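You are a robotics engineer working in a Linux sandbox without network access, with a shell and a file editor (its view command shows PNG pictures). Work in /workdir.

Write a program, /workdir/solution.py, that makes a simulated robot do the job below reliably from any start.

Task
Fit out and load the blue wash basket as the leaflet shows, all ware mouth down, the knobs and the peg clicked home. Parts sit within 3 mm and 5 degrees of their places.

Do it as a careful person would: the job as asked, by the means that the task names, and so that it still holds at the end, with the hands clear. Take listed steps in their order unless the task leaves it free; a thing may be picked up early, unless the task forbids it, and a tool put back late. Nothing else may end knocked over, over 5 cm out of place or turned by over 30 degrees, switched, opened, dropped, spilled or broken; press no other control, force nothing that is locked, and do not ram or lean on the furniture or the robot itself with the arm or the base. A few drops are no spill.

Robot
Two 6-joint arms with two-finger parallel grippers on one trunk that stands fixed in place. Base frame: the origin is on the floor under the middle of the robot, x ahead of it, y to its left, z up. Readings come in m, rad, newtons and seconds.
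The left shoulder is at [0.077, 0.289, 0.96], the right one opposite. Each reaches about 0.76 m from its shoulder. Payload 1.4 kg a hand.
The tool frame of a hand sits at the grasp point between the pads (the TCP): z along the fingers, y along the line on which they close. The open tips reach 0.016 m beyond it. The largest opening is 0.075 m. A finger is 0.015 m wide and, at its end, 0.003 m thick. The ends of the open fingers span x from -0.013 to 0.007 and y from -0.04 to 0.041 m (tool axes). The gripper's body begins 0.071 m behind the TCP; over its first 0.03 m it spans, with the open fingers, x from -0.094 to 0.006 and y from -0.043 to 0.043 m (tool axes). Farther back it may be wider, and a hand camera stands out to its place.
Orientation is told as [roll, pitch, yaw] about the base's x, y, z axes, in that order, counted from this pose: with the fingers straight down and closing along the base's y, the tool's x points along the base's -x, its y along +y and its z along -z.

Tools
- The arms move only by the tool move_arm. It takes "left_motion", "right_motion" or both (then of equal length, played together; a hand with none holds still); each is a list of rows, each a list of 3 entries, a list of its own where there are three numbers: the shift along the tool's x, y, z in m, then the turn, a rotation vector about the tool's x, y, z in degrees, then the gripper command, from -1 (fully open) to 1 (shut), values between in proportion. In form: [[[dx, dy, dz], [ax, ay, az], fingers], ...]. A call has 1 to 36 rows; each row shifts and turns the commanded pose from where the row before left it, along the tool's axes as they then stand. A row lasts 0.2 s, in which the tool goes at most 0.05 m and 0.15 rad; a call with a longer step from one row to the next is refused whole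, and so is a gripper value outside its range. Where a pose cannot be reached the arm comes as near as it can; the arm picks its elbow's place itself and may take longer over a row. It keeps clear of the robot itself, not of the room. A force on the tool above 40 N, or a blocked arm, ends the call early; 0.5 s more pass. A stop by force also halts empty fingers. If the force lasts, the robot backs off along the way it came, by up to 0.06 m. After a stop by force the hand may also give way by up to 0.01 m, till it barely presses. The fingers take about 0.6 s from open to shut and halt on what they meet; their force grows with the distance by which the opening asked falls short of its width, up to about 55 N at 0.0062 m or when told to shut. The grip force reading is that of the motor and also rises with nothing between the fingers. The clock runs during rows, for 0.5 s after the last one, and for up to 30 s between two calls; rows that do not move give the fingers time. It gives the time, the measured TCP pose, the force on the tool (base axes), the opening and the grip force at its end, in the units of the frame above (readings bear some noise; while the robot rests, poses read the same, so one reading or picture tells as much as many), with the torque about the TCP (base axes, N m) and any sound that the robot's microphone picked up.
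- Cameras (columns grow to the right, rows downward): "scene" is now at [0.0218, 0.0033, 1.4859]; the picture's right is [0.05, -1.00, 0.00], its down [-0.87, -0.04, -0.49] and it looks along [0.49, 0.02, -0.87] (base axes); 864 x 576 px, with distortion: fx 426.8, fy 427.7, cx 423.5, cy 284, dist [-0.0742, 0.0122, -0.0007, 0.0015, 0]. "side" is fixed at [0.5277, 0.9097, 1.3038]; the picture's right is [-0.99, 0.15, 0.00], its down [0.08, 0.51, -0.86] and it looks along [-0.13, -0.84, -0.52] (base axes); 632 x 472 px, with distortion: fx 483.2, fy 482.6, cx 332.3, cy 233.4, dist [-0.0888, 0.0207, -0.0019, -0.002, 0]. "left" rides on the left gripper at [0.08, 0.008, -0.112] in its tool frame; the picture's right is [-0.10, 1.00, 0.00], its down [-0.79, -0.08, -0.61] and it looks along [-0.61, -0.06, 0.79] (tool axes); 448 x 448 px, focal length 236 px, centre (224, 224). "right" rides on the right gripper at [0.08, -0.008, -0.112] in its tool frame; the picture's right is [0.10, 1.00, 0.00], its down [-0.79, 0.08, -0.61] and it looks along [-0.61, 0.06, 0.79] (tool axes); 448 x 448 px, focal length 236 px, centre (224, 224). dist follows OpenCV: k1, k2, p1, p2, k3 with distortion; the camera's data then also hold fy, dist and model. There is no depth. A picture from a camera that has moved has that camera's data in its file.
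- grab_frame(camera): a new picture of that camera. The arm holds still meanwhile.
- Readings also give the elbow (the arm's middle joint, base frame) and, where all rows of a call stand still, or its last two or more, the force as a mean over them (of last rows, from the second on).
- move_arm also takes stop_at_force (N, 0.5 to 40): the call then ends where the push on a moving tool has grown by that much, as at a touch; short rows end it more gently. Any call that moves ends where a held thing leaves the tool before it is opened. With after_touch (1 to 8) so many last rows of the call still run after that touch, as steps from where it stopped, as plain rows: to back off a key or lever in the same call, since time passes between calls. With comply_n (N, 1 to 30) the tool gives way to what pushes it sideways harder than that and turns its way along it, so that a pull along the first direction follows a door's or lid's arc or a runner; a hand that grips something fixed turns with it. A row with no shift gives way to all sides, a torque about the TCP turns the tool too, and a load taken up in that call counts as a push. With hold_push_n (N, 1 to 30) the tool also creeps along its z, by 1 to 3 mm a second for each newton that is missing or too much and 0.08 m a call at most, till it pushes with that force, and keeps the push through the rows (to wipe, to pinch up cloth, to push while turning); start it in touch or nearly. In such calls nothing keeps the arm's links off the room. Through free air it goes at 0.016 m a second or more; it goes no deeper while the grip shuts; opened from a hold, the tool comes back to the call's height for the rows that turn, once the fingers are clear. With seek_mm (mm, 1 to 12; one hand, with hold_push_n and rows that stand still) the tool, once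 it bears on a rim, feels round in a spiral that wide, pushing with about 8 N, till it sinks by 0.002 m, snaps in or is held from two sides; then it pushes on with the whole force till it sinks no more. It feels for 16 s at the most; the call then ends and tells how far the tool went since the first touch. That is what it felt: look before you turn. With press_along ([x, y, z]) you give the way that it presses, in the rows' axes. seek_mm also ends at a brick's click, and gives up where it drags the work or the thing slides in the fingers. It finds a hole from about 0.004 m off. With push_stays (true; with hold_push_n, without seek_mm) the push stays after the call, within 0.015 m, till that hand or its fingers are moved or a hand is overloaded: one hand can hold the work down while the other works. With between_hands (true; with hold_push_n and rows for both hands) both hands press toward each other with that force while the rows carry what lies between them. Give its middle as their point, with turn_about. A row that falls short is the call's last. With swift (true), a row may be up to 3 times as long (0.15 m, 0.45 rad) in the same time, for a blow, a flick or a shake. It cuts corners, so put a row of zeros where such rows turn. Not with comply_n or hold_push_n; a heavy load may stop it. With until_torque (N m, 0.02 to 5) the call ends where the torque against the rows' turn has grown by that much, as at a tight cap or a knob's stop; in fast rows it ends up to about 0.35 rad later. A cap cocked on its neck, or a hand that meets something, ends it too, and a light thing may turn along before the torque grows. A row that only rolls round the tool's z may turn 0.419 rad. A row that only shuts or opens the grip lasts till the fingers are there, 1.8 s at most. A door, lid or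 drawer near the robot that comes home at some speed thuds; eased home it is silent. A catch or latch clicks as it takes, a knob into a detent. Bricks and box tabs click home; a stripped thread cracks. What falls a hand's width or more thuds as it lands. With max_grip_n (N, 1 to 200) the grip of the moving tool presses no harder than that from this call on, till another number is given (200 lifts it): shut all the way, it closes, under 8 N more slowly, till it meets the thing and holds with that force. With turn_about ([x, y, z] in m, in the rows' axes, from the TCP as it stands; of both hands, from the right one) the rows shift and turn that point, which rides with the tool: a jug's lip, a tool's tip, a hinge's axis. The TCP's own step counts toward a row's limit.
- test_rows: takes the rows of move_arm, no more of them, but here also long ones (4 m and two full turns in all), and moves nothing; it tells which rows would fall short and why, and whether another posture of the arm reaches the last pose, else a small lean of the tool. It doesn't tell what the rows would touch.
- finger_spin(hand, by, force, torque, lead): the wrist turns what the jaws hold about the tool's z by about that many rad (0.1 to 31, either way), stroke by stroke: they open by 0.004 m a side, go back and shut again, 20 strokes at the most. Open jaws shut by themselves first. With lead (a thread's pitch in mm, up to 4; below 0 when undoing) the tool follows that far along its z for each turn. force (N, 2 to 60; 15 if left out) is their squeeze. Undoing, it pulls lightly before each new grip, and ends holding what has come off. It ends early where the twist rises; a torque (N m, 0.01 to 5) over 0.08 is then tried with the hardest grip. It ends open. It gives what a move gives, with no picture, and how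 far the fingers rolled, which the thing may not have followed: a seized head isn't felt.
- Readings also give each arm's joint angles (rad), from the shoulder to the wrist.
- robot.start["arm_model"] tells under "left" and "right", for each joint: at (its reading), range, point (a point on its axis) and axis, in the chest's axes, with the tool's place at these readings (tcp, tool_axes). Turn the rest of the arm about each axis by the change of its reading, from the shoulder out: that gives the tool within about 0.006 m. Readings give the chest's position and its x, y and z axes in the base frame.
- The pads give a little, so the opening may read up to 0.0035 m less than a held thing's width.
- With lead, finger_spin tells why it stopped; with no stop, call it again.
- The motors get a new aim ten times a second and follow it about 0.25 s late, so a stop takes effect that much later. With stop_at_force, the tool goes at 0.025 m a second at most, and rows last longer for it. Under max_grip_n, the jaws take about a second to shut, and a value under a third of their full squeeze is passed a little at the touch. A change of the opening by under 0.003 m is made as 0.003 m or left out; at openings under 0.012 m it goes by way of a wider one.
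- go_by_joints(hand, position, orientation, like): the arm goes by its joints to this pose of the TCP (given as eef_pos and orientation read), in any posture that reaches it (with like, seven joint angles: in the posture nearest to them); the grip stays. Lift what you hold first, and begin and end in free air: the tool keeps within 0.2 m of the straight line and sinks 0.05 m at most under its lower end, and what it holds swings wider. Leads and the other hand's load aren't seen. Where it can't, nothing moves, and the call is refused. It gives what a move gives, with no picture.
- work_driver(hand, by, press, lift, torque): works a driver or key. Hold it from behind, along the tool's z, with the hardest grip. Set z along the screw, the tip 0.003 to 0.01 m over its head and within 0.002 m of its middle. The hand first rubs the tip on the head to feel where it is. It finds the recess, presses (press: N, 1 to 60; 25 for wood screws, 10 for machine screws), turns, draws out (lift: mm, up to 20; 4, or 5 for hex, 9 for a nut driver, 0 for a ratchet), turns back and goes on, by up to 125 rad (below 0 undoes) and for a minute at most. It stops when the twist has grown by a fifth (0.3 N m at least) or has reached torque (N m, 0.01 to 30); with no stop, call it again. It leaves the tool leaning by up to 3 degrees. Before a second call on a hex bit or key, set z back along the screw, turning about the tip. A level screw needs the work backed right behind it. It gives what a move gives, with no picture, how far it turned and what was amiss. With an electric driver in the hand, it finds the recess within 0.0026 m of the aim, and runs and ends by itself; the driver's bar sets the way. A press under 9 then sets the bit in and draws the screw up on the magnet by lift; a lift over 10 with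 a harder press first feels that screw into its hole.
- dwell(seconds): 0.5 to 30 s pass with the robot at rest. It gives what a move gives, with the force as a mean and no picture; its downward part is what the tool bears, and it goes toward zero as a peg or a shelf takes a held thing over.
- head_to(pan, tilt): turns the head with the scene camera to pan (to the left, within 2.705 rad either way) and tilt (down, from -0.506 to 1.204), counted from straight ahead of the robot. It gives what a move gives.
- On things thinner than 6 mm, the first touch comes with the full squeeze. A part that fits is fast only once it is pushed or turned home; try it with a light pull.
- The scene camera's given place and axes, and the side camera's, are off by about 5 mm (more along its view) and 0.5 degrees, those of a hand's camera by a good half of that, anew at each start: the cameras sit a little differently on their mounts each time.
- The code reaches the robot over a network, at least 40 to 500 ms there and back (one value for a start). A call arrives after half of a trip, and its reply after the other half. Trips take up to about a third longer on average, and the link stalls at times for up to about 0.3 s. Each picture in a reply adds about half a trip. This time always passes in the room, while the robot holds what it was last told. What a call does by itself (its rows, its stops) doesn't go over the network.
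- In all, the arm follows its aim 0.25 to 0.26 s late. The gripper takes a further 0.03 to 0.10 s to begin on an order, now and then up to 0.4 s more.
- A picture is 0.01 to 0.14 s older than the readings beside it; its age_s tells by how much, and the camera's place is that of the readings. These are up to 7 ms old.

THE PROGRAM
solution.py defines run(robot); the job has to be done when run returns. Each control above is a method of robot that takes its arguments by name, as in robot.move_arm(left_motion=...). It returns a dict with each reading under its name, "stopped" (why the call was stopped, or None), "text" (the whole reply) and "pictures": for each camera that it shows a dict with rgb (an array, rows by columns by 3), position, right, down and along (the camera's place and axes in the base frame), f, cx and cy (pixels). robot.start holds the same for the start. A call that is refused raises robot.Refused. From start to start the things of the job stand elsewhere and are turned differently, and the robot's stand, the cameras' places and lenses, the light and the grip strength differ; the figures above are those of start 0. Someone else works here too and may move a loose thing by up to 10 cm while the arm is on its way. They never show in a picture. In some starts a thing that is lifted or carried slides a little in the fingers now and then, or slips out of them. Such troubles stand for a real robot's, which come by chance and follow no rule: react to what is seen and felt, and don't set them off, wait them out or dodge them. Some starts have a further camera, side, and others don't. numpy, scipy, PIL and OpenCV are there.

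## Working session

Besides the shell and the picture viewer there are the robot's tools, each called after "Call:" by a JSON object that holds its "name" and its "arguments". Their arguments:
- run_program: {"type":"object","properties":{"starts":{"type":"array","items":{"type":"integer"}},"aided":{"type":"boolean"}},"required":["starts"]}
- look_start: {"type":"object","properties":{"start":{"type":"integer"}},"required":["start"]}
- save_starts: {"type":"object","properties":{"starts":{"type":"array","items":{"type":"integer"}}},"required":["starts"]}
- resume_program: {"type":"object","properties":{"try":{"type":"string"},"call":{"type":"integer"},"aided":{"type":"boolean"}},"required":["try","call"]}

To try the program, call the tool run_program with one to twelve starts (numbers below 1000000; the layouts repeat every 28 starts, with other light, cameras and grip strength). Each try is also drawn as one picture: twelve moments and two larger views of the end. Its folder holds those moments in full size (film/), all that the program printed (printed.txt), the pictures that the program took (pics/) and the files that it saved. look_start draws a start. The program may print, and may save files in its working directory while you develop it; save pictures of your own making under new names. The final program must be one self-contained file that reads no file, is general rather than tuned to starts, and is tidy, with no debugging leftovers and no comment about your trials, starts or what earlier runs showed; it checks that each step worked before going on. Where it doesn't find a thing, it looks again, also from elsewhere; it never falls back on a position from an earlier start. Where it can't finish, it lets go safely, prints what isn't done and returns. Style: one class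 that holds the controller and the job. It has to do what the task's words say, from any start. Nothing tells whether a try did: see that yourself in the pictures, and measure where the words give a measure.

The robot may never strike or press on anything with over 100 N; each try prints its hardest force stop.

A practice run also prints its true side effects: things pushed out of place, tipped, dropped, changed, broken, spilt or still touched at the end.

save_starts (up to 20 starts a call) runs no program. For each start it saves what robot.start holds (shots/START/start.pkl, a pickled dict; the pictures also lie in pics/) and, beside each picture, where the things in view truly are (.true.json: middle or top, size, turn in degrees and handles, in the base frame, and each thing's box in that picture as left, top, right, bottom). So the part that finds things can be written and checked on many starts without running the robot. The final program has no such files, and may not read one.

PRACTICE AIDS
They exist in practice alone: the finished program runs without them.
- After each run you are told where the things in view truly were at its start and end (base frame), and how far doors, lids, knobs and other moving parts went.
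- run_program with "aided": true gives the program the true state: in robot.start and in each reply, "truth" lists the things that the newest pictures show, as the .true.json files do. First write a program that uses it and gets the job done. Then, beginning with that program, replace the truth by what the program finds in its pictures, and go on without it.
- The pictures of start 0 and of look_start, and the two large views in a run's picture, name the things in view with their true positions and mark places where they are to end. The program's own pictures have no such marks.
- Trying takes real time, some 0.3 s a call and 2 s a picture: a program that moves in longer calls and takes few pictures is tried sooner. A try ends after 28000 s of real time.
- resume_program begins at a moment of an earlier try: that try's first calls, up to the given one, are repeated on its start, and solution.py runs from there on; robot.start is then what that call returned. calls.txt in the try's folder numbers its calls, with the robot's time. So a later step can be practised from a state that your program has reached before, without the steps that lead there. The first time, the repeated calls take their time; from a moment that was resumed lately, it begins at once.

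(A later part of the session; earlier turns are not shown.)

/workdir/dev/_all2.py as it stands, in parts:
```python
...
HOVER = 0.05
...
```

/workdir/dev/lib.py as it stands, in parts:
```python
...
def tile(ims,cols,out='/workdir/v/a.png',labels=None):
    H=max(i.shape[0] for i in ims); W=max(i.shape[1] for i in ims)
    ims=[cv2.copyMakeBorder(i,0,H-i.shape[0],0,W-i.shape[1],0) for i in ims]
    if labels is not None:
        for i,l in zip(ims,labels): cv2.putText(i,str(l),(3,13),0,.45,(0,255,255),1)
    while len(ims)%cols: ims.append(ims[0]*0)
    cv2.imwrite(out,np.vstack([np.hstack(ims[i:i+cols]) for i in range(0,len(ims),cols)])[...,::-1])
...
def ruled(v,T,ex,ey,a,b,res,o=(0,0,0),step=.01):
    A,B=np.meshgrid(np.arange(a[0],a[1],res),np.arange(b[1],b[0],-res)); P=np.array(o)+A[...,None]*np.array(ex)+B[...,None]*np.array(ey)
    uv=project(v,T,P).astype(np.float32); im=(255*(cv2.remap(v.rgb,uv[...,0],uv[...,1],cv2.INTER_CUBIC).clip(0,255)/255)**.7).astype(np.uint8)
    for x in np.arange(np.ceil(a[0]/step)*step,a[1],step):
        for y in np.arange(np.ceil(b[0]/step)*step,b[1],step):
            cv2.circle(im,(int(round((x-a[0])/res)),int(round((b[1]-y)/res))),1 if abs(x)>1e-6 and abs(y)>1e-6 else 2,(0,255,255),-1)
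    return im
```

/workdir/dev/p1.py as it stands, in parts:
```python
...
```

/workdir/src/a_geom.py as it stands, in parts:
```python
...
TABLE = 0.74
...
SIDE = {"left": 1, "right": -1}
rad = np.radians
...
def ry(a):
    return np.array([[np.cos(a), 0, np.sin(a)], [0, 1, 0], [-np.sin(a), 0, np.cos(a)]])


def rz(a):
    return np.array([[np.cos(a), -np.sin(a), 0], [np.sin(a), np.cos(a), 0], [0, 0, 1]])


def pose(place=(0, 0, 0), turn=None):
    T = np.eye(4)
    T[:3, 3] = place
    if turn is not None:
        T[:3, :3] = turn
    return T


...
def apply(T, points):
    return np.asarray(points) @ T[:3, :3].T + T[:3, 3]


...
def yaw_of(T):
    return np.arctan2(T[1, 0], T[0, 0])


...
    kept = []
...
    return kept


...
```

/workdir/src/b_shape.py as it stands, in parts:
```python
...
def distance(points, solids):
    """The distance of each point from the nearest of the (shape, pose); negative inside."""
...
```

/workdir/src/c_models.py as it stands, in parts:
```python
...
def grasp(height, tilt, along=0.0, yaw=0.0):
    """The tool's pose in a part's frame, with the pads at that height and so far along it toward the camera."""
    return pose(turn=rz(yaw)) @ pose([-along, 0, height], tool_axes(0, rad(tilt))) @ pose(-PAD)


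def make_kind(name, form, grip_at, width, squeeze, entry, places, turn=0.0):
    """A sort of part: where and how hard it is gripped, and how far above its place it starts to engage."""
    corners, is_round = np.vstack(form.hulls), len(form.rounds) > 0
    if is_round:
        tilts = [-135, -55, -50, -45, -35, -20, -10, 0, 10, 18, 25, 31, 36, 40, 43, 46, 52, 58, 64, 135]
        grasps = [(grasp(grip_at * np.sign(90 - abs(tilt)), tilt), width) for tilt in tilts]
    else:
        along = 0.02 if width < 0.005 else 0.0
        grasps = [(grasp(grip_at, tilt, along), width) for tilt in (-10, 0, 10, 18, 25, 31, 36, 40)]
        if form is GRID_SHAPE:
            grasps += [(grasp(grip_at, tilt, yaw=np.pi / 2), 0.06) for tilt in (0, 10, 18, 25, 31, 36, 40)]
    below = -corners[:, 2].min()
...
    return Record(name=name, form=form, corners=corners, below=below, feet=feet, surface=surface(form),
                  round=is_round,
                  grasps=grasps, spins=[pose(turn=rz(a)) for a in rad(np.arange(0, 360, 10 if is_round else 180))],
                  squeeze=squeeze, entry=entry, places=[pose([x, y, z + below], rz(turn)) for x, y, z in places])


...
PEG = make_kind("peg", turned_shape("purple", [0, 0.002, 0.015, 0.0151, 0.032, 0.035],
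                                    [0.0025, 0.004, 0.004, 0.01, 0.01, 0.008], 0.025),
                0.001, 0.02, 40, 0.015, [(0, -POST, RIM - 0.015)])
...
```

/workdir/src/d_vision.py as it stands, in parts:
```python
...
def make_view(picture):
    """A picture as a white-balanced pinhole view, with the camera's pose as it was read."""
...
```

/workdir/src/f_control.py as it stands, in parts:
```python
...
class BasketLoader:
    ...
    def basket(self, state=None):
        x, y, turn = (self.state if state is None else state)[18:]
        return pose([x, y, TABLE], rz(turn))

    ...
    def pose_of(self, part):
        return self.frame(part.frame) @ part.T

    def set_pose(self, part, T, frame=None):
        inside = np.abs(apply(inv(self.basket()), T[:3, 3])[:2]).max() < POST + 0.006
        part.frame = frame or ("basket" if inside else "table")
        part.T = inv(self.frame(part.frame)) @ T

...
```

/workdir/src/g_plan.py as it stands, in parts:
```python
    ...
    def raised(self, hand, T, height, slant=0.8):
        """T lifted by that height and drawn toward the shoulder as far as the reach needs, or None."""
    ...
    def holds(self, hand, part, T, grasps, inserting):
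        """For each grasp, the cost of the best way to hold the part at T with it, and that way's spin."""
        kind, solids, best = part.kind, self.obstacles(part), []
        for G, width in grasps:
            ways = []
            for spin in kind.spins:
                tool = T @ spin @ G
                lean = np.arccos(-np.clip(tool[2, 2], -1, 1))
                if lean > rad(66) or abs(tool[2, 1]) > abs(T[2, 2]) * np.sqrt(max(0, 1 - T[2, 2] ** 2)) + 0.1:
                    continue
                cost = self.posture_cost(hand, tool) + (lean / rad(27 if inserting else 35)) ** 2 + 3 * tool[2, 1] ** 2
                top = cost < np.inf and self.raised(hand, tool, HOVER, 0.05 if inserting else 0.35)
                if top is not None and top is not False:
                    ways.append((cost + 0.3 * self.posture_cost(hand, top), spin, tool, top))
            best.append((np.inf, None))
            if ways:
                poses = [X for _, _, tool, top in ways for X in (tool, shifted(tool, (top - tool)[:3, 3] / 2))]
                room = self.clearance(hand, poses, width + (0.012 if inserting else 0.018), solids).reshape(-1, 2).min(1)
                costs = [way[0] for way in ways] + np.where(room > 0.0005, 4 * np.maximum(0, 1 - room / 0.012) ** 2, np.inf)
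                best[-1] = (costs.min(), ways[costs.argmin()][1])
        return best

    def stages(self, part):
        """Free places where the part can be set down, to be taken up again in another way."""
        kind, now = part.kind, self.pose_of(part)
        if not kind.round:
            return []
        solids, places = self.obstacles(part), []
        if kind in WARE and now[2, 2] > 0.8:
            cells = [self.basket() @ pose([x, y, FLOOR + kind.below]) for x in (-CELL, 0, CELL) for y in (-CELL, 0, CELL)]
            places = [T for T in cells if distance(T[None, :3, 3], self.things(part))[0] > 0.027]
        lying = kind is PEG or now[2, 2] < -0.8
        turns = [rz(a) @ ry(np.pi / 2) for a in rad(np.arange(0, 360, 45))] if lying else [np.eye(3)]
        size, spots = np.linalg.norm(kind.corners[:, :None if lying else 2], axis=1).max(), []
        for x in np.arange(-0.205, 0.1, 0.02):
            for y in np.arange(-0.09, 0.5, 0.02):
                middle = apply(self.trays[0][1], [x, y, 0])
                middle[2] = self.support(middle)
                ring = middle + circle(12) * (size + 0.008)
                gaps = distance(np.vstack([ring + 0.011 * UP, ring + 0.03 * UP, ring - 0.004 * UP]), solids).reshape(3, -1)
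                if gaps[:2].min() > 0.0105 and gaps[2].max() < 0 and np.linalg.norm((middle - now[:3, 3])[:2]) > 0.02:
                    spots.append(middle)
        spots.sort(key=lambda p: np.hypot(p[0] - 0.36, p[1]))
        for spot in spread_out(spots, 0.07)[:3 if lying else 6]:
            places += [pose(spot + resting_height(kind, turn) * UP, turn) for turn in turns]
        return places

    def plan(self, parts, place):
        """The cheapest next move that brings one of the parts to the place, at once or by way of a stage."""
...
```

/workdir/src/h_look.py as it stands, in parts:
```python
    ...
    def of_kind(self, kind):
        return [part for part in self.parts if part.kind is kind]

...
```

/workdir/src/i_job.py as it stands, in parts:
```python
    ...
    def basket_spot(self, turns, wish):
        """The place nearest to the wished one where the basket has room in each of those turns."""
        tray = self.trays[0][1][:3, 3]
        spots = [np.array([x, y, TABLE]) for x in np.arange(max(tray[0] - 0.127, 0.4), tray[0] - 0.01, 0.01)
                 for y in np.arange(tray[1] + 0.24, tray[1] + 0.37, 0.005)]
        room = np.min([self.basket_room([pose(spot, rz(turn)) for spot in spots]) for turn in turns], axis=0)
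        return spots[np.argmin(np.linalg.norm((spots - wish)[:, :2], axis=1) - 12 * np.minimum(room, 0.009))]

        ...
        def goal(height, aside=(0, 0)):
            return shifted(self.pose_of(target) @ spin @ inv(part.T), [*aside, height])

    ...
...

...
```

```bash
            self.glide(hand, goal(entry + 0.009, aside), free=False)
        else:
            return False
        clicks = self.clicks
        if kind in WARE and target.place is not None:
            if not (self.glide(hand, goal(0.006)) and self.observe(hand) and settle(0.004)):
                return False
        self.glide(hand, goal(-0.002 if kind in WARE or target.place is None else -0.005), 0.006, free=False)
        if kind in (PEG, KNOB) and target.place is not None:
            for depth in (0.012, 0.022, 0.032, 0.042, 0.052):
                if self.clicks > clicks or not self.glide(hand, goal(-depth), 0.008, free=False):
                    break
            part.clicked = self.clicks > clicks
        self.let_go(hand, move.width)
        return True

    def let_go(self, hand, width):
        part = self.held(hand)
        self.relax(hand)
        self.set_pose(part, self.pose_of(part))
        self.set_fingers(hand, width + 0.013)
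        self.back_off(hand)

    def check_place(self, part, target, view):
        """Measures where a part that was let go has come to rest, and tells whether that is its place."""
        kind, wanted = part.kind, target.T
        if kind.round:
            part.T = pose([*part.T[:2, 3], wanted[2, 3]], wanted[:3, :3])
        else:
            part.T = min((wanted @ spin for spin in kind.spins), key=lambda T: np.linalg.norm(T - part.T))
        part.covariance = (doubt([0.002, 0.002, 0.0004], 0.01) if kind in WARE or target.place is None
                           else doubt([0.0007, 0.0007, 0.003], [0.01, 0.03, 0.01]))
        self.sight_basket(view)
        if not self.sight_part(view, part, 0):
            return self.examine(part) and False
        shift, turn = misplacement(kind, part.T, wanted)
        part.place = target.place if shift < 0.002 and turn < rad(3.5) else None
        return part.place is not None

    # ------------------------------------------------------------ the job

    def open_places(self, kind):
        """The empty places for that kind, the farthest from the right hand first."""
        places = [T for T in kind.places if not any(part.place is T for part in self.parts)]
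        return sorted(places, key=lambda T: -np.linalg.norm((self.basket() @ T)[:2, 3] - [0.06, -0.3]))

    def fit_one(self, kind):
        """One move toward filling the next open place of that kind. Tells whether it is worth going on."""
        if len(self.of_kind(kind)) < len(kind.places):
            self.search(kind)
        for part in self.of_kind(kind):
            if not part.examined and not self.examine(part):
                return True
        loose, place = [part for part in self.of_kind(kind) if part.place is None], self.open_places(kind)[0]
        near = [part for part in loose if np.linalg.norm((self.pose_of(part) - self.basket() @ place)[:2, 3]) < 0.025]
        move = loose and self.plan(near or loose, place)
        if not move:
            return False
        if self.pick(move):
            move.part.stagings += move.target.place is None
            if self.put(move):
                self.check_place(move.part, move.target, self.look(move.hand))
            elif self.held(move.hand):
                return False
        return True

    def do_step(self, kind):
        for _ in range(3 * len(kind.places) + 4):
            if not self.open_places(kind) or not self.fit_one(kind):
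                break
        return not self.open_places(kind)

    def prepare(self):
        if not (self.survey() and self.calibrate("left")):
            return False
        self.arrange_basket()
        return self.calibrate("right")

    def run(self):
        if self.prepare():
            for kind in STEPS:
                if not self.do_step(kind):
                    break
        for hand in SIDE:
            self.park(hand)
        for kind in STEPS:
            if self.open_places(kind):
                print(f"Not done: {len(self.open_places(kind))} x {kind.name}")


def run(robot):
    BasketLoader(robot).run()
E
python3 - <<'E'
p='/workdir/src/a_geom.py'; s=open(p).read()
s=s.replace('''import cv2
import numpy as np
from scipy.spatial.transform import Rotation
from types import SimpleNamespace as Record
''','''from itertools import chain, count, product
from types import SimpleNamespace as Record

import cv2
import numpy as np
from scipy.spatial.transform import Rotation
''')
s=s.replace('''

# ---------------------------------------------------------------- arm kin''','''

def level_path(a, b):
    """Poses that slide and turn from a to b on the table, in small steps."""
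    shift, turn = (b - a)[:3, 3], wrap(yaw_of(b) - yaw_of(a))
    n = int(max(np.linalg.norm(shift) / 0.012, abs(turn) / 0.07) + 0.8)
    return [pose(a[:3, 3] + shift * (i + 1) / n, rz(yaw_of(a) + turn * (i + 1) / n)) for i in range(n)]


def spread_out(points, gap):
    kept = []
    for point in points:
        if all(np.linalg.norm(point - other) > gap for other in kept):
            kept.append(point)
    return kept


# ---------------------------------------------------------------- arm kin''')
s=s.replace('''def inverse(hand, T):''','''def joint_path(a, b, step=0.085):
    """Joint angles from a to b, by that many rad a row at the most, easing out and in."""
    most = np.abs((b - a) * [1, 1, 0.8, 0.7, 0.7, 0.65]).max()
    n = int(most / step) + 1
    return [a + (b - a) * share for share in [0.3 / n, *np.arange(1, n) / n, 1 - 0.3 / n, 1]] if most > 0.002 else [b]


def inverse(hand, T):''')
open(p,'w').write(s)
p='/workdir/src/b_shape.py'; s=open(p).read()
s=s.replace('''def hidden(eye''','''def surface(form):
    """Points all over a shape."""
    boxes = [list(product(*(np.linspace(a, b, int((b - a) / 0.022) + 2) for a, b in zip(box[::2], box[1::2]))))
             for box in form.boxes]
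    return np.vstack(boxes + [round_corners(r, 8) for r in form.rounds])


def hidden(eye''')
open(p,'w').write(s)
p='/workdir/src/c_models.py'; s=open(p).read()
s=s.replace('''    below = -corners[:, 2].min()
''','''    below = -corners[:, 2].min()
    feet = np.array([[x, 0, -below] for x in ([0] if is_round else corners[:, 0].max() * np.array([-1, 1]))])
''')
s=s.replace("above=corners[:, 2].max(), round=is_round,","feet=feet, surface=surface(form),\n                  round=is_round,")
s=s.replace('''
# The trays' frames''','''BASKET_FOOT = np.vstack([frame_edges(*b[:4], 0.004, n, n)[:, :3] for b, n in zip([(-OUTER, OUTER) * 2] + HANDLES, (16, 5, 5))]
                        + [box_corners((-OUTER, OUTER, -OUTER, OUTER, 0.004, 0.004)), 0.01 * circle(8) + [0, -POST, 0.004]])

# The trays' frames''')
s+='''

def misplacement(kind, T, place):
    """How far a part at T is shifted and turned from a place, whichever way round it may be."""
    turn = min(np.linalg.norm(to_vector(inv(place @ spin) @ T)[3:]) for spin in kind.spins)
    return np.linalg.norm((T - place)[:3, 3]), np.arccos(np.clip(T[:3, 2] @ place[:3, 2], -1, 1)) if kind.round else turn

'''
open(p,'w').write(s)
p='/workdir/src/d_vision.py'; s=open(p).read()
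s=s.replace("def without(view, hulls, T):","def without(view, hulls, T, border=1):").replace("cv2.dilate(covered, np.ones((3, 3))))})","cv2.dilate(covered, np.ones((3, 3)), iterations=border))})")
open(p,'w').write(s)
p='/workdir/src/e_find.py'; s=open(p).read()
s=s.replace('''def find_basket(view):
    """The basket's pose from the scene camera, or None."""''','''def find_basket(view, like=None):
    """The basket's pose from the scene camera, or None. Which way round it is goes by the socket, or is like that."""''')
s=s.replace("    return T if socket_evidence(view, best.T) > 0 else","    right_way = socket_evidence(view, best.T) > 0 if like is None else T[:3, 0] @ like[:3, 0] > 0\n    return T if right_way else")
open(p,'w').write(s)
p='/workdir/src/f_control.py'; s=open(p).read()
s=s.replace("HOVER = 0.05\n","HOVER = 0.05\nPOKES = np.vstack([np.zeros((2, 2)), 0.002 * circle(6)[:, :2], 0.004 * circle(10)[:, :2]])\n")
open(p,'w').write(s)
E
cat > dev/p1.py <<'E'
from lib import *
import json
class Fake:
    start=pickle.load(open('shots/0/start.pkl','rb'))
NAME={'grid':'hold-down grid','knob':'lock knob'}
def world(s,rng):
    th={}
    for f in glob.glob(f'shots/{s}/pics/*.true.json'):
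        for t in json.load(open(f))['things']: th[(t['name'],tuple(t['centre']))]=t
    th=list(th.values()); j=BasketLoader(Fake); b=truths(th,'wash basket')[0]@pose([0,.01,0]); j.state[18:]=[*b[:2,3],yaw_of(b)]
    def add(k,T):
        p=Record(number=next(j.numbers),kind=k,covariance=doubt(.002,.01),place=None,examined=True,stagings=0); j.set_pose(p,T); j.parts.append(p)
    for k in STEPS:
        for T in truths(th,NAME.get(k.name,k.name)): add(k,T)
    j.place_trays(); W=j.trays[0][1]
    for k,n in ((PEG,1),(KNOB,1)):
        while 1:
            p=apply(W,[rng.uniform(-.225,-.13),rng.uniform(-.11,.06),0]); p[2]=j.support(p)+.01
            if distance(p[None]+[0,0,.005],j.things()+[(shape('w',rounds=WARE_TRAY.rounds),W)])[0]>.024: break
        add(k,pose(p,rz(rng.uniform(0,6.28))@ry(np.pi/2) if k is PEG else None))
    return j
if __name__=='__main__':
  for s in map(int,sys.argv[1:]):
    t=time.time(); j=world(s,np.random.default_rng(s)); goal=pose(j.basket_spot([-np.pi/2],np.array([.25,0,TABLE])),rz(-np.pi/2)); r=j.basket_route(goal)
    out=[s,goal[:2,3].round(3),'route %d room %.0f'%(len(r),1e3*j.basket_room(r).min())]; j.state[18:]=[*goal[:2,3],yaw_of(goal)]
    for k in STEPS:
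        out.append('|'+k.name[:2])
        for i in range(8):
            if not j.open_places(k): break
            m=j.plan([p for p in j.of_kind(k) if p.place is None],j.open_places(k)[0])
            if m is None: out.append('FAIL'); break
            tilt=np.degrees(np.arctan2(m.grip[2,0],-m.grip[2,2])); out.append('%s%d:%.0f%s'%(m.hand[0],-tilt,m.cost,'' if m.target.place is not None else '>'+m.target.frame[0]))
            j.set_pose(m.part,j.pose_of(m.target)); m.part.place=m.target.place; m.part.stagings+=m.target.place is None
    print(*out,'t%.0f'%(time.time()-t),flush=True)
E
export OMP_NUM_THREADS=1; (python3 dev/p1.py 0 3 7 10 > /tmp/a.txt 2>&1 &  python3 dev/p1.py 22 23 26 9 > /tmp/b.txt 2>&1; wait); cat /tmp/a.txt /tmp/b.txt
```

```text
Traceback (most recent call last):
  File "/workdir/dev/p1.py", line 30, in <module>
    m=j.plan([p for p in j.of_kind(k) if p.place is None],j.open_places(k)[0])
  File "/workdir/dev/_all2.py", line 1021, in plan
    begin, end = table(part, self.pose_of(part), part.frame == "basket"), table(part, self.basket() @ place, True)
                 ~~~~~^^^^^^^^^^^^^^^^^^^^^^^^^^^^^^^^^^^^^^^^^^^^^^^^^^
  File "/workdir/dev/_all2.py", line 1013, in table
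    return [way for hand in SIDE for way in self.holds(hand, part, T, kind.grasps, inserting)]
                                            ~~~~~~~~~~^^^^^^^^^^^^^^^^^^^^^^^^^^^^^^^^^^^^^^^
  File "/workdir/dev/_all2.py", line 976, in holds
    ways.append((cost + 0.3 * self.posture_cost(hand, top), spin, tool, top))
                              ~~~~~~~~~~~~~~~~~^^^^^^^^^^^
  File "/workdir/dev/_all2.py", line 933, in posture_cost
    q = self.joints(hand, T)
  File "/workdir/dev/_all2.py", line 793, in joints
    q = inverse(hand, shifted(T @ inv(self.arms[hand].local), -shift))
                              ~~^~~~~~~~~~~~~~~~~~~~~~~~~~~~
ValueError: matmul: Input operand 0 does not have enough dimensions (has 0, gufunc core with signature (n?,k),(k,m?)->(n?,m?) requires 1)
Traceback (most recent call last):
  File "/workdir/dev/p1.py", line 30, in <module>
    m=j.plan([p for p in j.of_kind(k) if p.place is None],j.open_places(k)[0])
  File "/workdir/dev/_all3.py", line 1021, in plan
    begin, end = table(part, self.pose_of(part), part.frame == "basket"), table(part, self.basket() @ place, True)
                 ~~~~~^^^^^^^^^^^^^^^^^^^^^^^^^^^^^^^^^^^^^^^^^^^^^^^^^^
  File "/workdir/dev/_all3.py", line 1013, in table
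    return [way for hand in SIDE for way in self.holds(hand, part, T, kind.grasps, inserting)]
                                            ~~~~~~~~~~^^^^^^^^^^^^^^^^^^^^^^^^^^^^^^^^^^^^^^^
  File "/workdir/dev/_all3.py", line 976, in holds
    ways.append((cost + 0.3 * self.posture_cost(hand, top), spin, tool, top))
                              ~~~~~~~~~~~~~~~~~^^^^^^^^^^^
  File "/workdir/dev/_all3.py", line 933, in posture_cost
    q = self.joints(hand, T)
  File "/workdir/dev/_all3.py", line 793, in joints
    q = inverse(hand, shifted(T @ inv(self.arms[hand].local), -shift))
                              ~~^~~~~~~~~~~~~~~~~~~~~~~~~~~~
ValueError: matmul: Input operand 0 does not have enough dimensions (has 0, gufunc core with signature (n?,k),(k,m?)->(n?,m?) requires 1)
```

```bash
cd /workdir; python3 - <<'E'
p='/workdir/src/g_plan.py'; s=open(p).read()
s=s.replace('''                top = cost < np.inf and self.raised(hand, tool, HOVER, 0.05 if inserting else 0.35)
                if top is not None and top is not False:
''','''                top = self.raised(hand, tool, HOVER, 0.05 if inserting else 0.35) if cost < np.inf else None
                if top is not None:
''')
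open(p,'w').write(s)
E
export OMP_NUM_THREADS=1; (python3 dev/p1.py 0 3 7 10 > /tmp/a.txt 2>&1 &  python3 dev/p1.py 22 23 26 9 > /tmp/b.txt 2>&1; wait); cat /tmp/a.txt /tmp/b.txt
```

```text
0 [0.4   0.005] route 16 room 9 |pe FAIL |lo l0:1 l0:1 |up l0:2 l0:2 |sa r25:2 r18:2 r31:3 |ta r0:1 r10:1 r31:3 |mi r10:1 r10:1 r31:3 |gr l10:2 |kn l10:5 r0:3 t34
3 [0.496 0.018] route 24 room 12 |pe FAIL |lo l25:3 l0:1 |up l10:4 l18:5 |sa r40:4 r31:3 r43:5 |ta r31:2 r18:1 r46:6 |mi r25:2 r31:3 r43:6 |gr l40:4 |kn l31:6 r-10:4 t31
7 [0.4   0.099] route 27 room 10 |pe r64:11 |lo l0:1 l0:1 |up l-10:2 l-10:2 |sa l18:1 r25:2 r31:3 |ta r31:2 r18:1 r31:3 |mi r18:2 r18:2 r31:3 |gr l25:2 |kn r36:7 r0:5 t41
10 [0.4 0.1] route 21 room 7 |pe FAIL |lo l0:1 l0:1 |up l-10:2 l-10:2 |sa l10:1 r25:2 r31:3 |ta r31:2 r18:1 r31:3 |mi r18:2 r10:1 r31:3 |gr l25:2 |kn l0:3 r0:3 t39
22 [0.491 0.05 ] route 22 room 13 |pe FAIL |lo l18:2 l0:1 |up l0:2 l10:3 |sa l40:5 r36:4 r43:5 |ta r31:3 r25:2 r46:7 |mi r25:2 r31:3 r43:6 |gr l36:4 |kn r40:8 r-10:5 t29
23 [0.441 0.   ] route 30 room 28 |pe FAIL |lo l10:1 l0:1 |up l0:3 l10:4 |sa r31:3 r18:2 r31:3 |ta r18:2 r10:1 r31:3 |mi r18:2 r18:2 r31:3 |gr l31:3 |kn r25:6 r0:3 t35
26 [0.452 0.114] route 32 room 13 |pe FAIL |lo l0:1 l0:1 |up l0:2 l0:2 |sa l31:3 r36:4 r36:3 |ta r36:3 r25:2 r40:6 |mi r31:3 r18:2 r36:4 |gr l31:3 |kn l0:3 r-10:4 t32
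9 [ 0.441 -0.   ] route 25 room 11 |pe r58:10 |lo l10:1 l0:1 |up l0:3 l10:4 |sa r31:3 r18:2 r31:3 |ta r18:2 r10:1 r36:4 |mi r18:2 r18:2 r31:3 |gr l40:5 |kn r25:6 r0:3 t34
```

```bash
cd /workdir; cat > dev/p2.py <<'E'
from p1 import *
for s in map(int,sys.argv[1:]):
    j=world(s,np.random.default_rng(s)); goal=pose(j.basket_spot([-np.pi/2],np.array([.25,0,TABLE])),rz(-np.pi/2)); j.state[18:]=[*goal[:2,3],yaw_of(goal)]
    p=j.of_kind(PEG)[0]; tilts=[-70,-64,-58,-52,-48,-45,-40,-35,35,40,45,50,55,60,65,70]; G=[(grasp(.001,t),.02) for t in tilts]
    f=lambda w:' '.join('%4.0f'%c if c<99 else '   -' for c,_ in w)
    print(s,goal[:2,3],p.T[:3,3]); print(' '*12,' '.join('%4d'%t for t in tilts))
    for h in SIDE: print('%-12s'%('end '+h),f(j.holds(h,p,j.basket()@PEG.places[0],G,True)))
    for a in range(0,360,45): print('%-12s'%('head %d'%a),f(j.holds('right',p,pose(p.T[:3,3],rz(rad(a))@ry(np.pi/2)),G,False)))
E
export OMP_NUM_THREADS=1; python3 dev/p2.py 0 3 10
```

```text
0 [0.4   0.005] [ 0.2969 -0.3672  0.75  ]
              -70  -64  -58  -52  -48  -45  -40  -35   35   40   45   50   55   60   65   70
end left        -    -    -    -    -    -    5    4    4    5    5    6    6    7    8    -
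end right       -    -    -    -    -    -    5    4    4    5    5    6    6    7    8    -
head 0          -    -    -    -    -    -    -    -    -    -    -    -    -    -    -    -
head 45         -    -    -    -    -    -    -    -    -    -    -    -    -    -    -    -
head 90         -    -    -    -    -    -    -    -    -    -    -    -    -    -    -    -
head 135        -    -    -    -    -    -    -    -    -    -    -    -    -    -    -    -
head 180        -    -    -    -    -    -    -    -    -    -    -    -    -    -    -    -
head 225        -    -    -    -    -    -    -    -    -    -    -    -    -    -    -    -
head 270        -    -    -    -    -    -    -    -    -    -    -    -    -    -    -    -
head 315        -    -    -    -    -    -    -    -    -    -    -    -    -    -    -    -
3 [0.496 0.018] [ 0.4061 -0.3167  0.75  ]
              -70  -64  -58  -52  -48  -45  -40  -35   35   40   45   50   55   60   65   70
end left        -    -    -    -    7    7    6    4    3    3    4    5    6    7    8    -
end right       -    -    -    -    9    8    7    4    3    3    4    5    6    7    8    -
head 0          -    -    -    -    -    -    -    -    -    -    -    -    -    -    -    -
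head 45         -    -    -    -    -    -    -    -    -    -    -    -    -    -    -    -
head 90         -    -    -    -    -    -    -    -    -    -    -    -    -    -    -    -
head 135        4    4    5    5    5    5    6    -    -    -    -    -    -    -    -    -
head 180        4    4    4    5    5    5    5    -    -    -    -    -    -    -    -    -
head 225        4    4    5    5    5    6    6    -    -    -    -    -    -    -    -    -
head 270        -    -    -    -    -    -    -    -    -    -    -    -    -    -    -    -
head 315        -    -    -    -    -    -    -    -    -    -    -    -    -    -    -    -
10 [0.4 0.1] [ 0.3085 -0.1269  0.758 ]
              -70  -64  -58  -52  -48  -45  -40  -35   35   40   45   50   55   60   65   70
end left        -    -    -    -    7    6    4    3    4    5    5    6    7    7    8    -
end right       -    -    -    -    -    -    -    -    4    4    5    6    6    7    8    -
head 0          -    -    -    -    -    -    -    -    -    -    -    -    -    -    -    -
head 45         -    -    -    -    -    -    -    -    -    -    -    -    -    -    -    -
head 90         -    -    -    -    -    -    -    -    -    -    -    -    -    -    3    3
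head 135        -    -    -    -    -    -    -    -    -    -    -    -    -    -    -    -
head 180        -    -    -    -    -    -    -    -    -    -    -    -    -    -    -    -
head 225        4    -    -    -    -    -    -    -    -    -    -    -    -    -    -    -
head 270        4    4    5    5    6    6    6    -    -    -    -    -    5    5    4    4
head 315        5    6    8    -    -    -    -    -    -    -    -    -    -    -    -    -
```

```bash
cd /workdir; python3 - <<'E'
p='/workdir/src/c_models.py'; s=open(p).read()
s=s.replace("tilts = [-135, -55, -50, -45, -35, -20, -10, 0, 10, 18, 25, 31, 36, 40, 43, 46, 52, 58, 64, 135]","""tilts = [-135, -120, -105, -90, -75, -62, -52, -47, -43, -35, -20, -10, 0,
                 10, 18, 25, 31, 36, 40, 43, 46, 52, 56, 60, 64, 75, 90, 105, 120, 135]""")
open(p,'w').write(s)
p='/workdir/src/g_plan.py'; s=open(p).read()
s=s.replace("spread_out(spots, 0.07)[:3 if lying else 6]","spread_out(spots, 0.05)[:12 if lying else 6]").replace("rad(np.arange(0, 360, 45))] if lying","rad(np.arange(0, 360, 30))] if lying")
s=s.replace('''            for spin in kind.spins:
                tool = T @ spin @ G
                lean = np.arccos(-np.clip(tool[2, 2], -1, 1))
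                if lean > rad(66) or abs(tool[2, 1]) > abs(T[2, 2]) * np.sqrt(max(0, 1 - T[2, 2] ** 2)) + 0.1:
                    continue
                cost''','''            tools = T @ kind.spins @ G
            usable = (tools[:, 2, 2] < -0.4) & (np.abs(tools[:, 2, 1]) < 0.1 + abs(T[2, 2]) * np.hypot(*T[:2, 2]))
            for spin, tool in zip(kind.spins[usable], tools[usable]):
                lean = np.arccos(min(1, -tool[2, 2]))
                cost''')
open(p,'w').write(s)
p='/workdir/src/c_models.py'; s=open(p).read()
s=s.replace("spins=[pose(turn=rz(a)) for a in rad(np.arange(0, 360, 10 if is_round else 180))],","spins=np.array([pose(turn=rz(rad(a))) for a in range(0, 360, 10 if is_round else 180)]),")
open(p,'w').write(s)
E
cat > dev/p3.py <<'E'
from p1 import *
for s in map(int,sys.argv[1:]):
  for seed in (0,1):
    t=time.time(); j=world(s,np.random.default_rng(s+100*seed)); goal=pose(j.basket_spot([-np.pi/2],np.array([.25,0,TABLE])),rz(-np.pi/2)); j.state[18:]=[*goal[:2,3],yaw_of(goal)]
    k=PEG; p=j.of_kind(k)[0]; out=[s,(p.T[:2,3]-j.trays[0][1][:2,3]).round(3),round(np.degrees(np.arctan2(p.T[1,2],p.T[0,2])))]
    for i in range(4):
            if not j.open_places(k): break
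            m=j.plan([p],j.open_places(k)[0])
            if m is None: out.append('FAIL'); break
            tilt=np.degrees(np.arctan2(np.hypot(*m.grip[:2,2]),-m.grip[2,2]))*np.sign(-m.grip[2,0]); T=j.pose_of(m.target)
            out.append('%s%d:%.0f%s'%(m.hand[0],round(tilt),m.cost,'' if m.target.place is not None else '>%s %d'%((T[:2,3]-j.trays[0][1][:2,3]).round(3),np.degrees(np.arctan2(T[1,2],T[0,2])))))
            j.set_pose(m.part,j.pose_of(m.target)); m.part.place=m.target.place; m.part.stagings+=m.target.place is None
    print(*out,'t%.0f'%(time.time()-t),flush=True)
E
export OMP_NUM_THREADS=1; (python3 dev/p3.py 0 3 7 10 13 > /tmp/a.txt 2>&1 &  python3 dev/p3.py 22 23 26 9 24 > /tmp/b.txt 2>&1; wait); cat /tmp/a.txt /tmp/b.txt
```

```text
0 [-0.221 -0.107] -67 r90:18>[-0.165  0.25 ] 29 l60:10 t22
0 [-0.146 -0.009] 104 r56:10 t10
3 [-0.217 -0.07 ] -72 FAIL t6
3 [-0.208  0.036] -51 FAIL t8
7 [-0.167  0.039] -81 r64:11 t13
7 [-0.163 -0.033] -179 r-90:19>[-0.146  0.046] 150 l-35:9 t22
10 [-0.16   0.033] 153 r-90:20>[-0.105  0.21 ] 150 l-43:11 t20
10 [-0.137 -0.023] -104 r56:10 t9
13 [-0.143  0.035] -68 r90:19>[-0.105  0.21 ] 29 l60:11 t18
13 [-0.218 -0.084] 52 FAIL t9
22 [-0.181  0.058] -54 r-90:20>[-0.145  0.05 ] 150 l-35:9 t14
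22 [-0.147 -0.024] -82 r75:19>[-0.165  0.27 ] 150 l-35:11 t17
23 [-0.159 -0.001] 46 r90:18>[-0.125  0.27 ] 59 l64:11 t16
23 [-0.204 -0.079] 63 FAIL t10
26 [-0.219  0.005] -67 FAIL t10
26 [-0.226  0.043] 24 l-105:19>[-0.174  0.305] 180 l-35:11 t16
9 [-0.168  0.022] -102 r60:10 t8
9 [-0.173  0.033] -90 r-43:15 t8
24 [-0.197 -0.02 ] -153 l120:24>[-0.174 -0.072] -59 r56:9 t17
24 [-0.147  0.04 ] -11 FAIL t9
```

```bash
cd /workdir; cat > dev/p4.py <<'E'
from p1 import *
for s,seed in ((3,0),(3,1),(13,1),(23,1),(26,0),(24,1)):
    j=world(s,np.random.default_rng(s+100*seed)); goal=pose(j.basket_spot([-np.pi/2],np.array([.25,0,TABLE])),rz(-np.pi/2)); j.state[18:]=[*goal[:2,3],yaw_of(goal)]
    k=PEG; p=j.of_kind(k)[0]; print(s,p.T[:3,3],len(j.stages(p))//12,'d to trays %.1f'%(1e3*distance(apply(p.T,k.surface),j.trays).min()))
    print([round(c,1) if c<99 else 0 for c,_ in j.holds('right',p,p.T,k.grasps,False)])
    print(np.array([T[:2,3]-j.trays[0][1][:2,3] for T in j.stages(p)[::12]]).round(3).tolist())
E
export OMP_NUM_THREADS=1; python3 dev/p4.py | sed 's/np.float64//g'
```

```text
3 [ 0.4061 -0.3167  0.75  ] 11 d to trays 7.4
[0, 0, 0, 0, 0, 0, 0, 0, 0, 0, 0, 0, 0, 0, 0, 0, 0, 0, 0, 0, 0, 0, 0, 0, 0, 0, 0, 0, 0, 0]
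[[-0.165, 0.25], [-0.165, 0.31], [-0.105, 0.25], [-0.105, 0.31], [-0.145, 0.05], [0.035, 0.25], [0.035, 0.19], [0.035, 0.31], [-0.005, 0.41], [0.035, 0.37], [0.075, 0.41]]
3 [ 0.4153 -0.2108  0.75  ] 12 d to trays -0.9
[0, 0, 0, 0, 0, 0, 0, 0, 0, 0, 0, 0, 0, 0, 0, 0, 0, 0, 0, 0, 0, 0, 0, 0, 0, 0, 0, 0, 0, 0]
[[-0.165, 0.25], [-0.165, 0.31], [-0.105, 0.25], [-0.105, 0.31], [-0.145, 0.05], [0.035, 0.25], [-0.145, -0.03], [0.035, 0.19], [0.035, 0.31], [-0.005, 0.41], [0.035, 0.37], [0.075, 0.41]]
13 [ 0.2497 -0.2444  0.75  ] 11 d to trays 8.1
[0, 0, 0, 0, 0, 0, 0, 0, 0, 0, 0, 0, 0, 0, 0, 0, 0, 0, 0, 0, 0, 0, 0, 0, 0, 0, 0, 0, 0, 0]
[[-0.105, 0.21], [-0.045, 0.21], [-0.105, 0.27], [-0.145, 0.05], [-0.045, 0.27], [-0.205, 0.39], [-0.145, 0.41], [-0.085, 0.43], [0.075, 0.37], [0.015, 0.41], [0.075, 0.43]]
23 [ 0.3639 -0.3887  0.75  ] 12 d to trays -3.5
[0, 0, 0, 0, 0, 0, 0, 0, 0, 0, 0, 0, 0, 0, 0, 0, 0, 0, 0, 0, 0, 0, 0, 0, 0, 0, 0, 0, 0, 0]
[[-0.165, 0.31], [-0.125, 0.27], [-0.125, 0.35], [-0.085, 0.31], [0.035, 0.31], [-0.005, 0.17], [0.035, 0.25], [0.035, 0.37], [0.015, 0.43], [0.055, 0.19], [0.075, 0.41], [-0.145, -0.03]]
26 [ 0.3597 -0.1609  0.75  ] 12 d to trays 9.0
[0, 0, 0, 0, 0, 0, 0, 0, 0, 0, 0, 0, 0, 0, 0, 0, 0, 0, 0, 0, 0, 0, 0, 0, 0, 0, 0, 0, 0, 0]
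[[-0.172, 0.245], [-0.112, 0.227], [-0.146, 0.046], [-0.174, 0.305], [-0.114, 0.287], [-0.075, 0.328], [0.03, 0.171], [0.028, 0.231], [0.026, 0.291], [-0.218, 0.444], [0.024, 0.351], [-0.058, 0.428]]
24 [ 0.3281 -0.1032  0.758 ] 12 d to trays 0.0
[0, 0, 0, 0, 0, 0, 0, 0, 0, 0, 0, 0, 0, 0, 0, 0, 0, 0, 0, 0, 0, 0, 0, 0, 0, 0, 0, 0, 0, 0]
[[-0.101, 0.222], [-0.04, 0.236], [-0.095, 0.282], [-0.167, -0.012], [-0.033, 0.295], [0.073, 0.163], [0.08, 0.223], [-0.174, -0.072], [0.086, 0.282], [0.073, 0.344], [0.059, 0.406], [-0.011, 0.494]]
```

```bash
cd /workdir; cat > dev/s3.py <<'E'
from lib import *
import json
ims=[]
for s in range(28):
    st=pickle.load(open(f'shots/{s}/start.pkl','rb')); th=json.load(open(glob.glob(f'shots/{s}/pics/*scene.true.json')[0]))['things']
    best=None
    cups=[t['centre'] for f in glob.glob(f'shots/{s}/pics/*.true.json') for t in json.load(open(f))['things'] if t['name'] in('sauce pot','tasting cup','milk pot')]; c=(np.min(cups,0)+np.max(cups,0))/2
    for cam in ('scene','right'):
        v=make_view(st['pictures'][cam]); im=ruled(v,np.eye(4),np.array([0,-1,0.]),np.array([1,0,0.]),(-.17,.15),(-.26,-.1),.001,o=(c[0],c[1],.756),step=1)
        n=((im[...,2].astype(int)-im[...,1]>25)&(im[...,0].astype(int)-im[...,1]>15)).sum()
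        if best is None or n>best[0]*1.5+20: best=(n,im)
    ims.append(best[1])
tile(ims,4,labels=range(28))
E
python3 dev/s3.py
```

```text
(no output)
```

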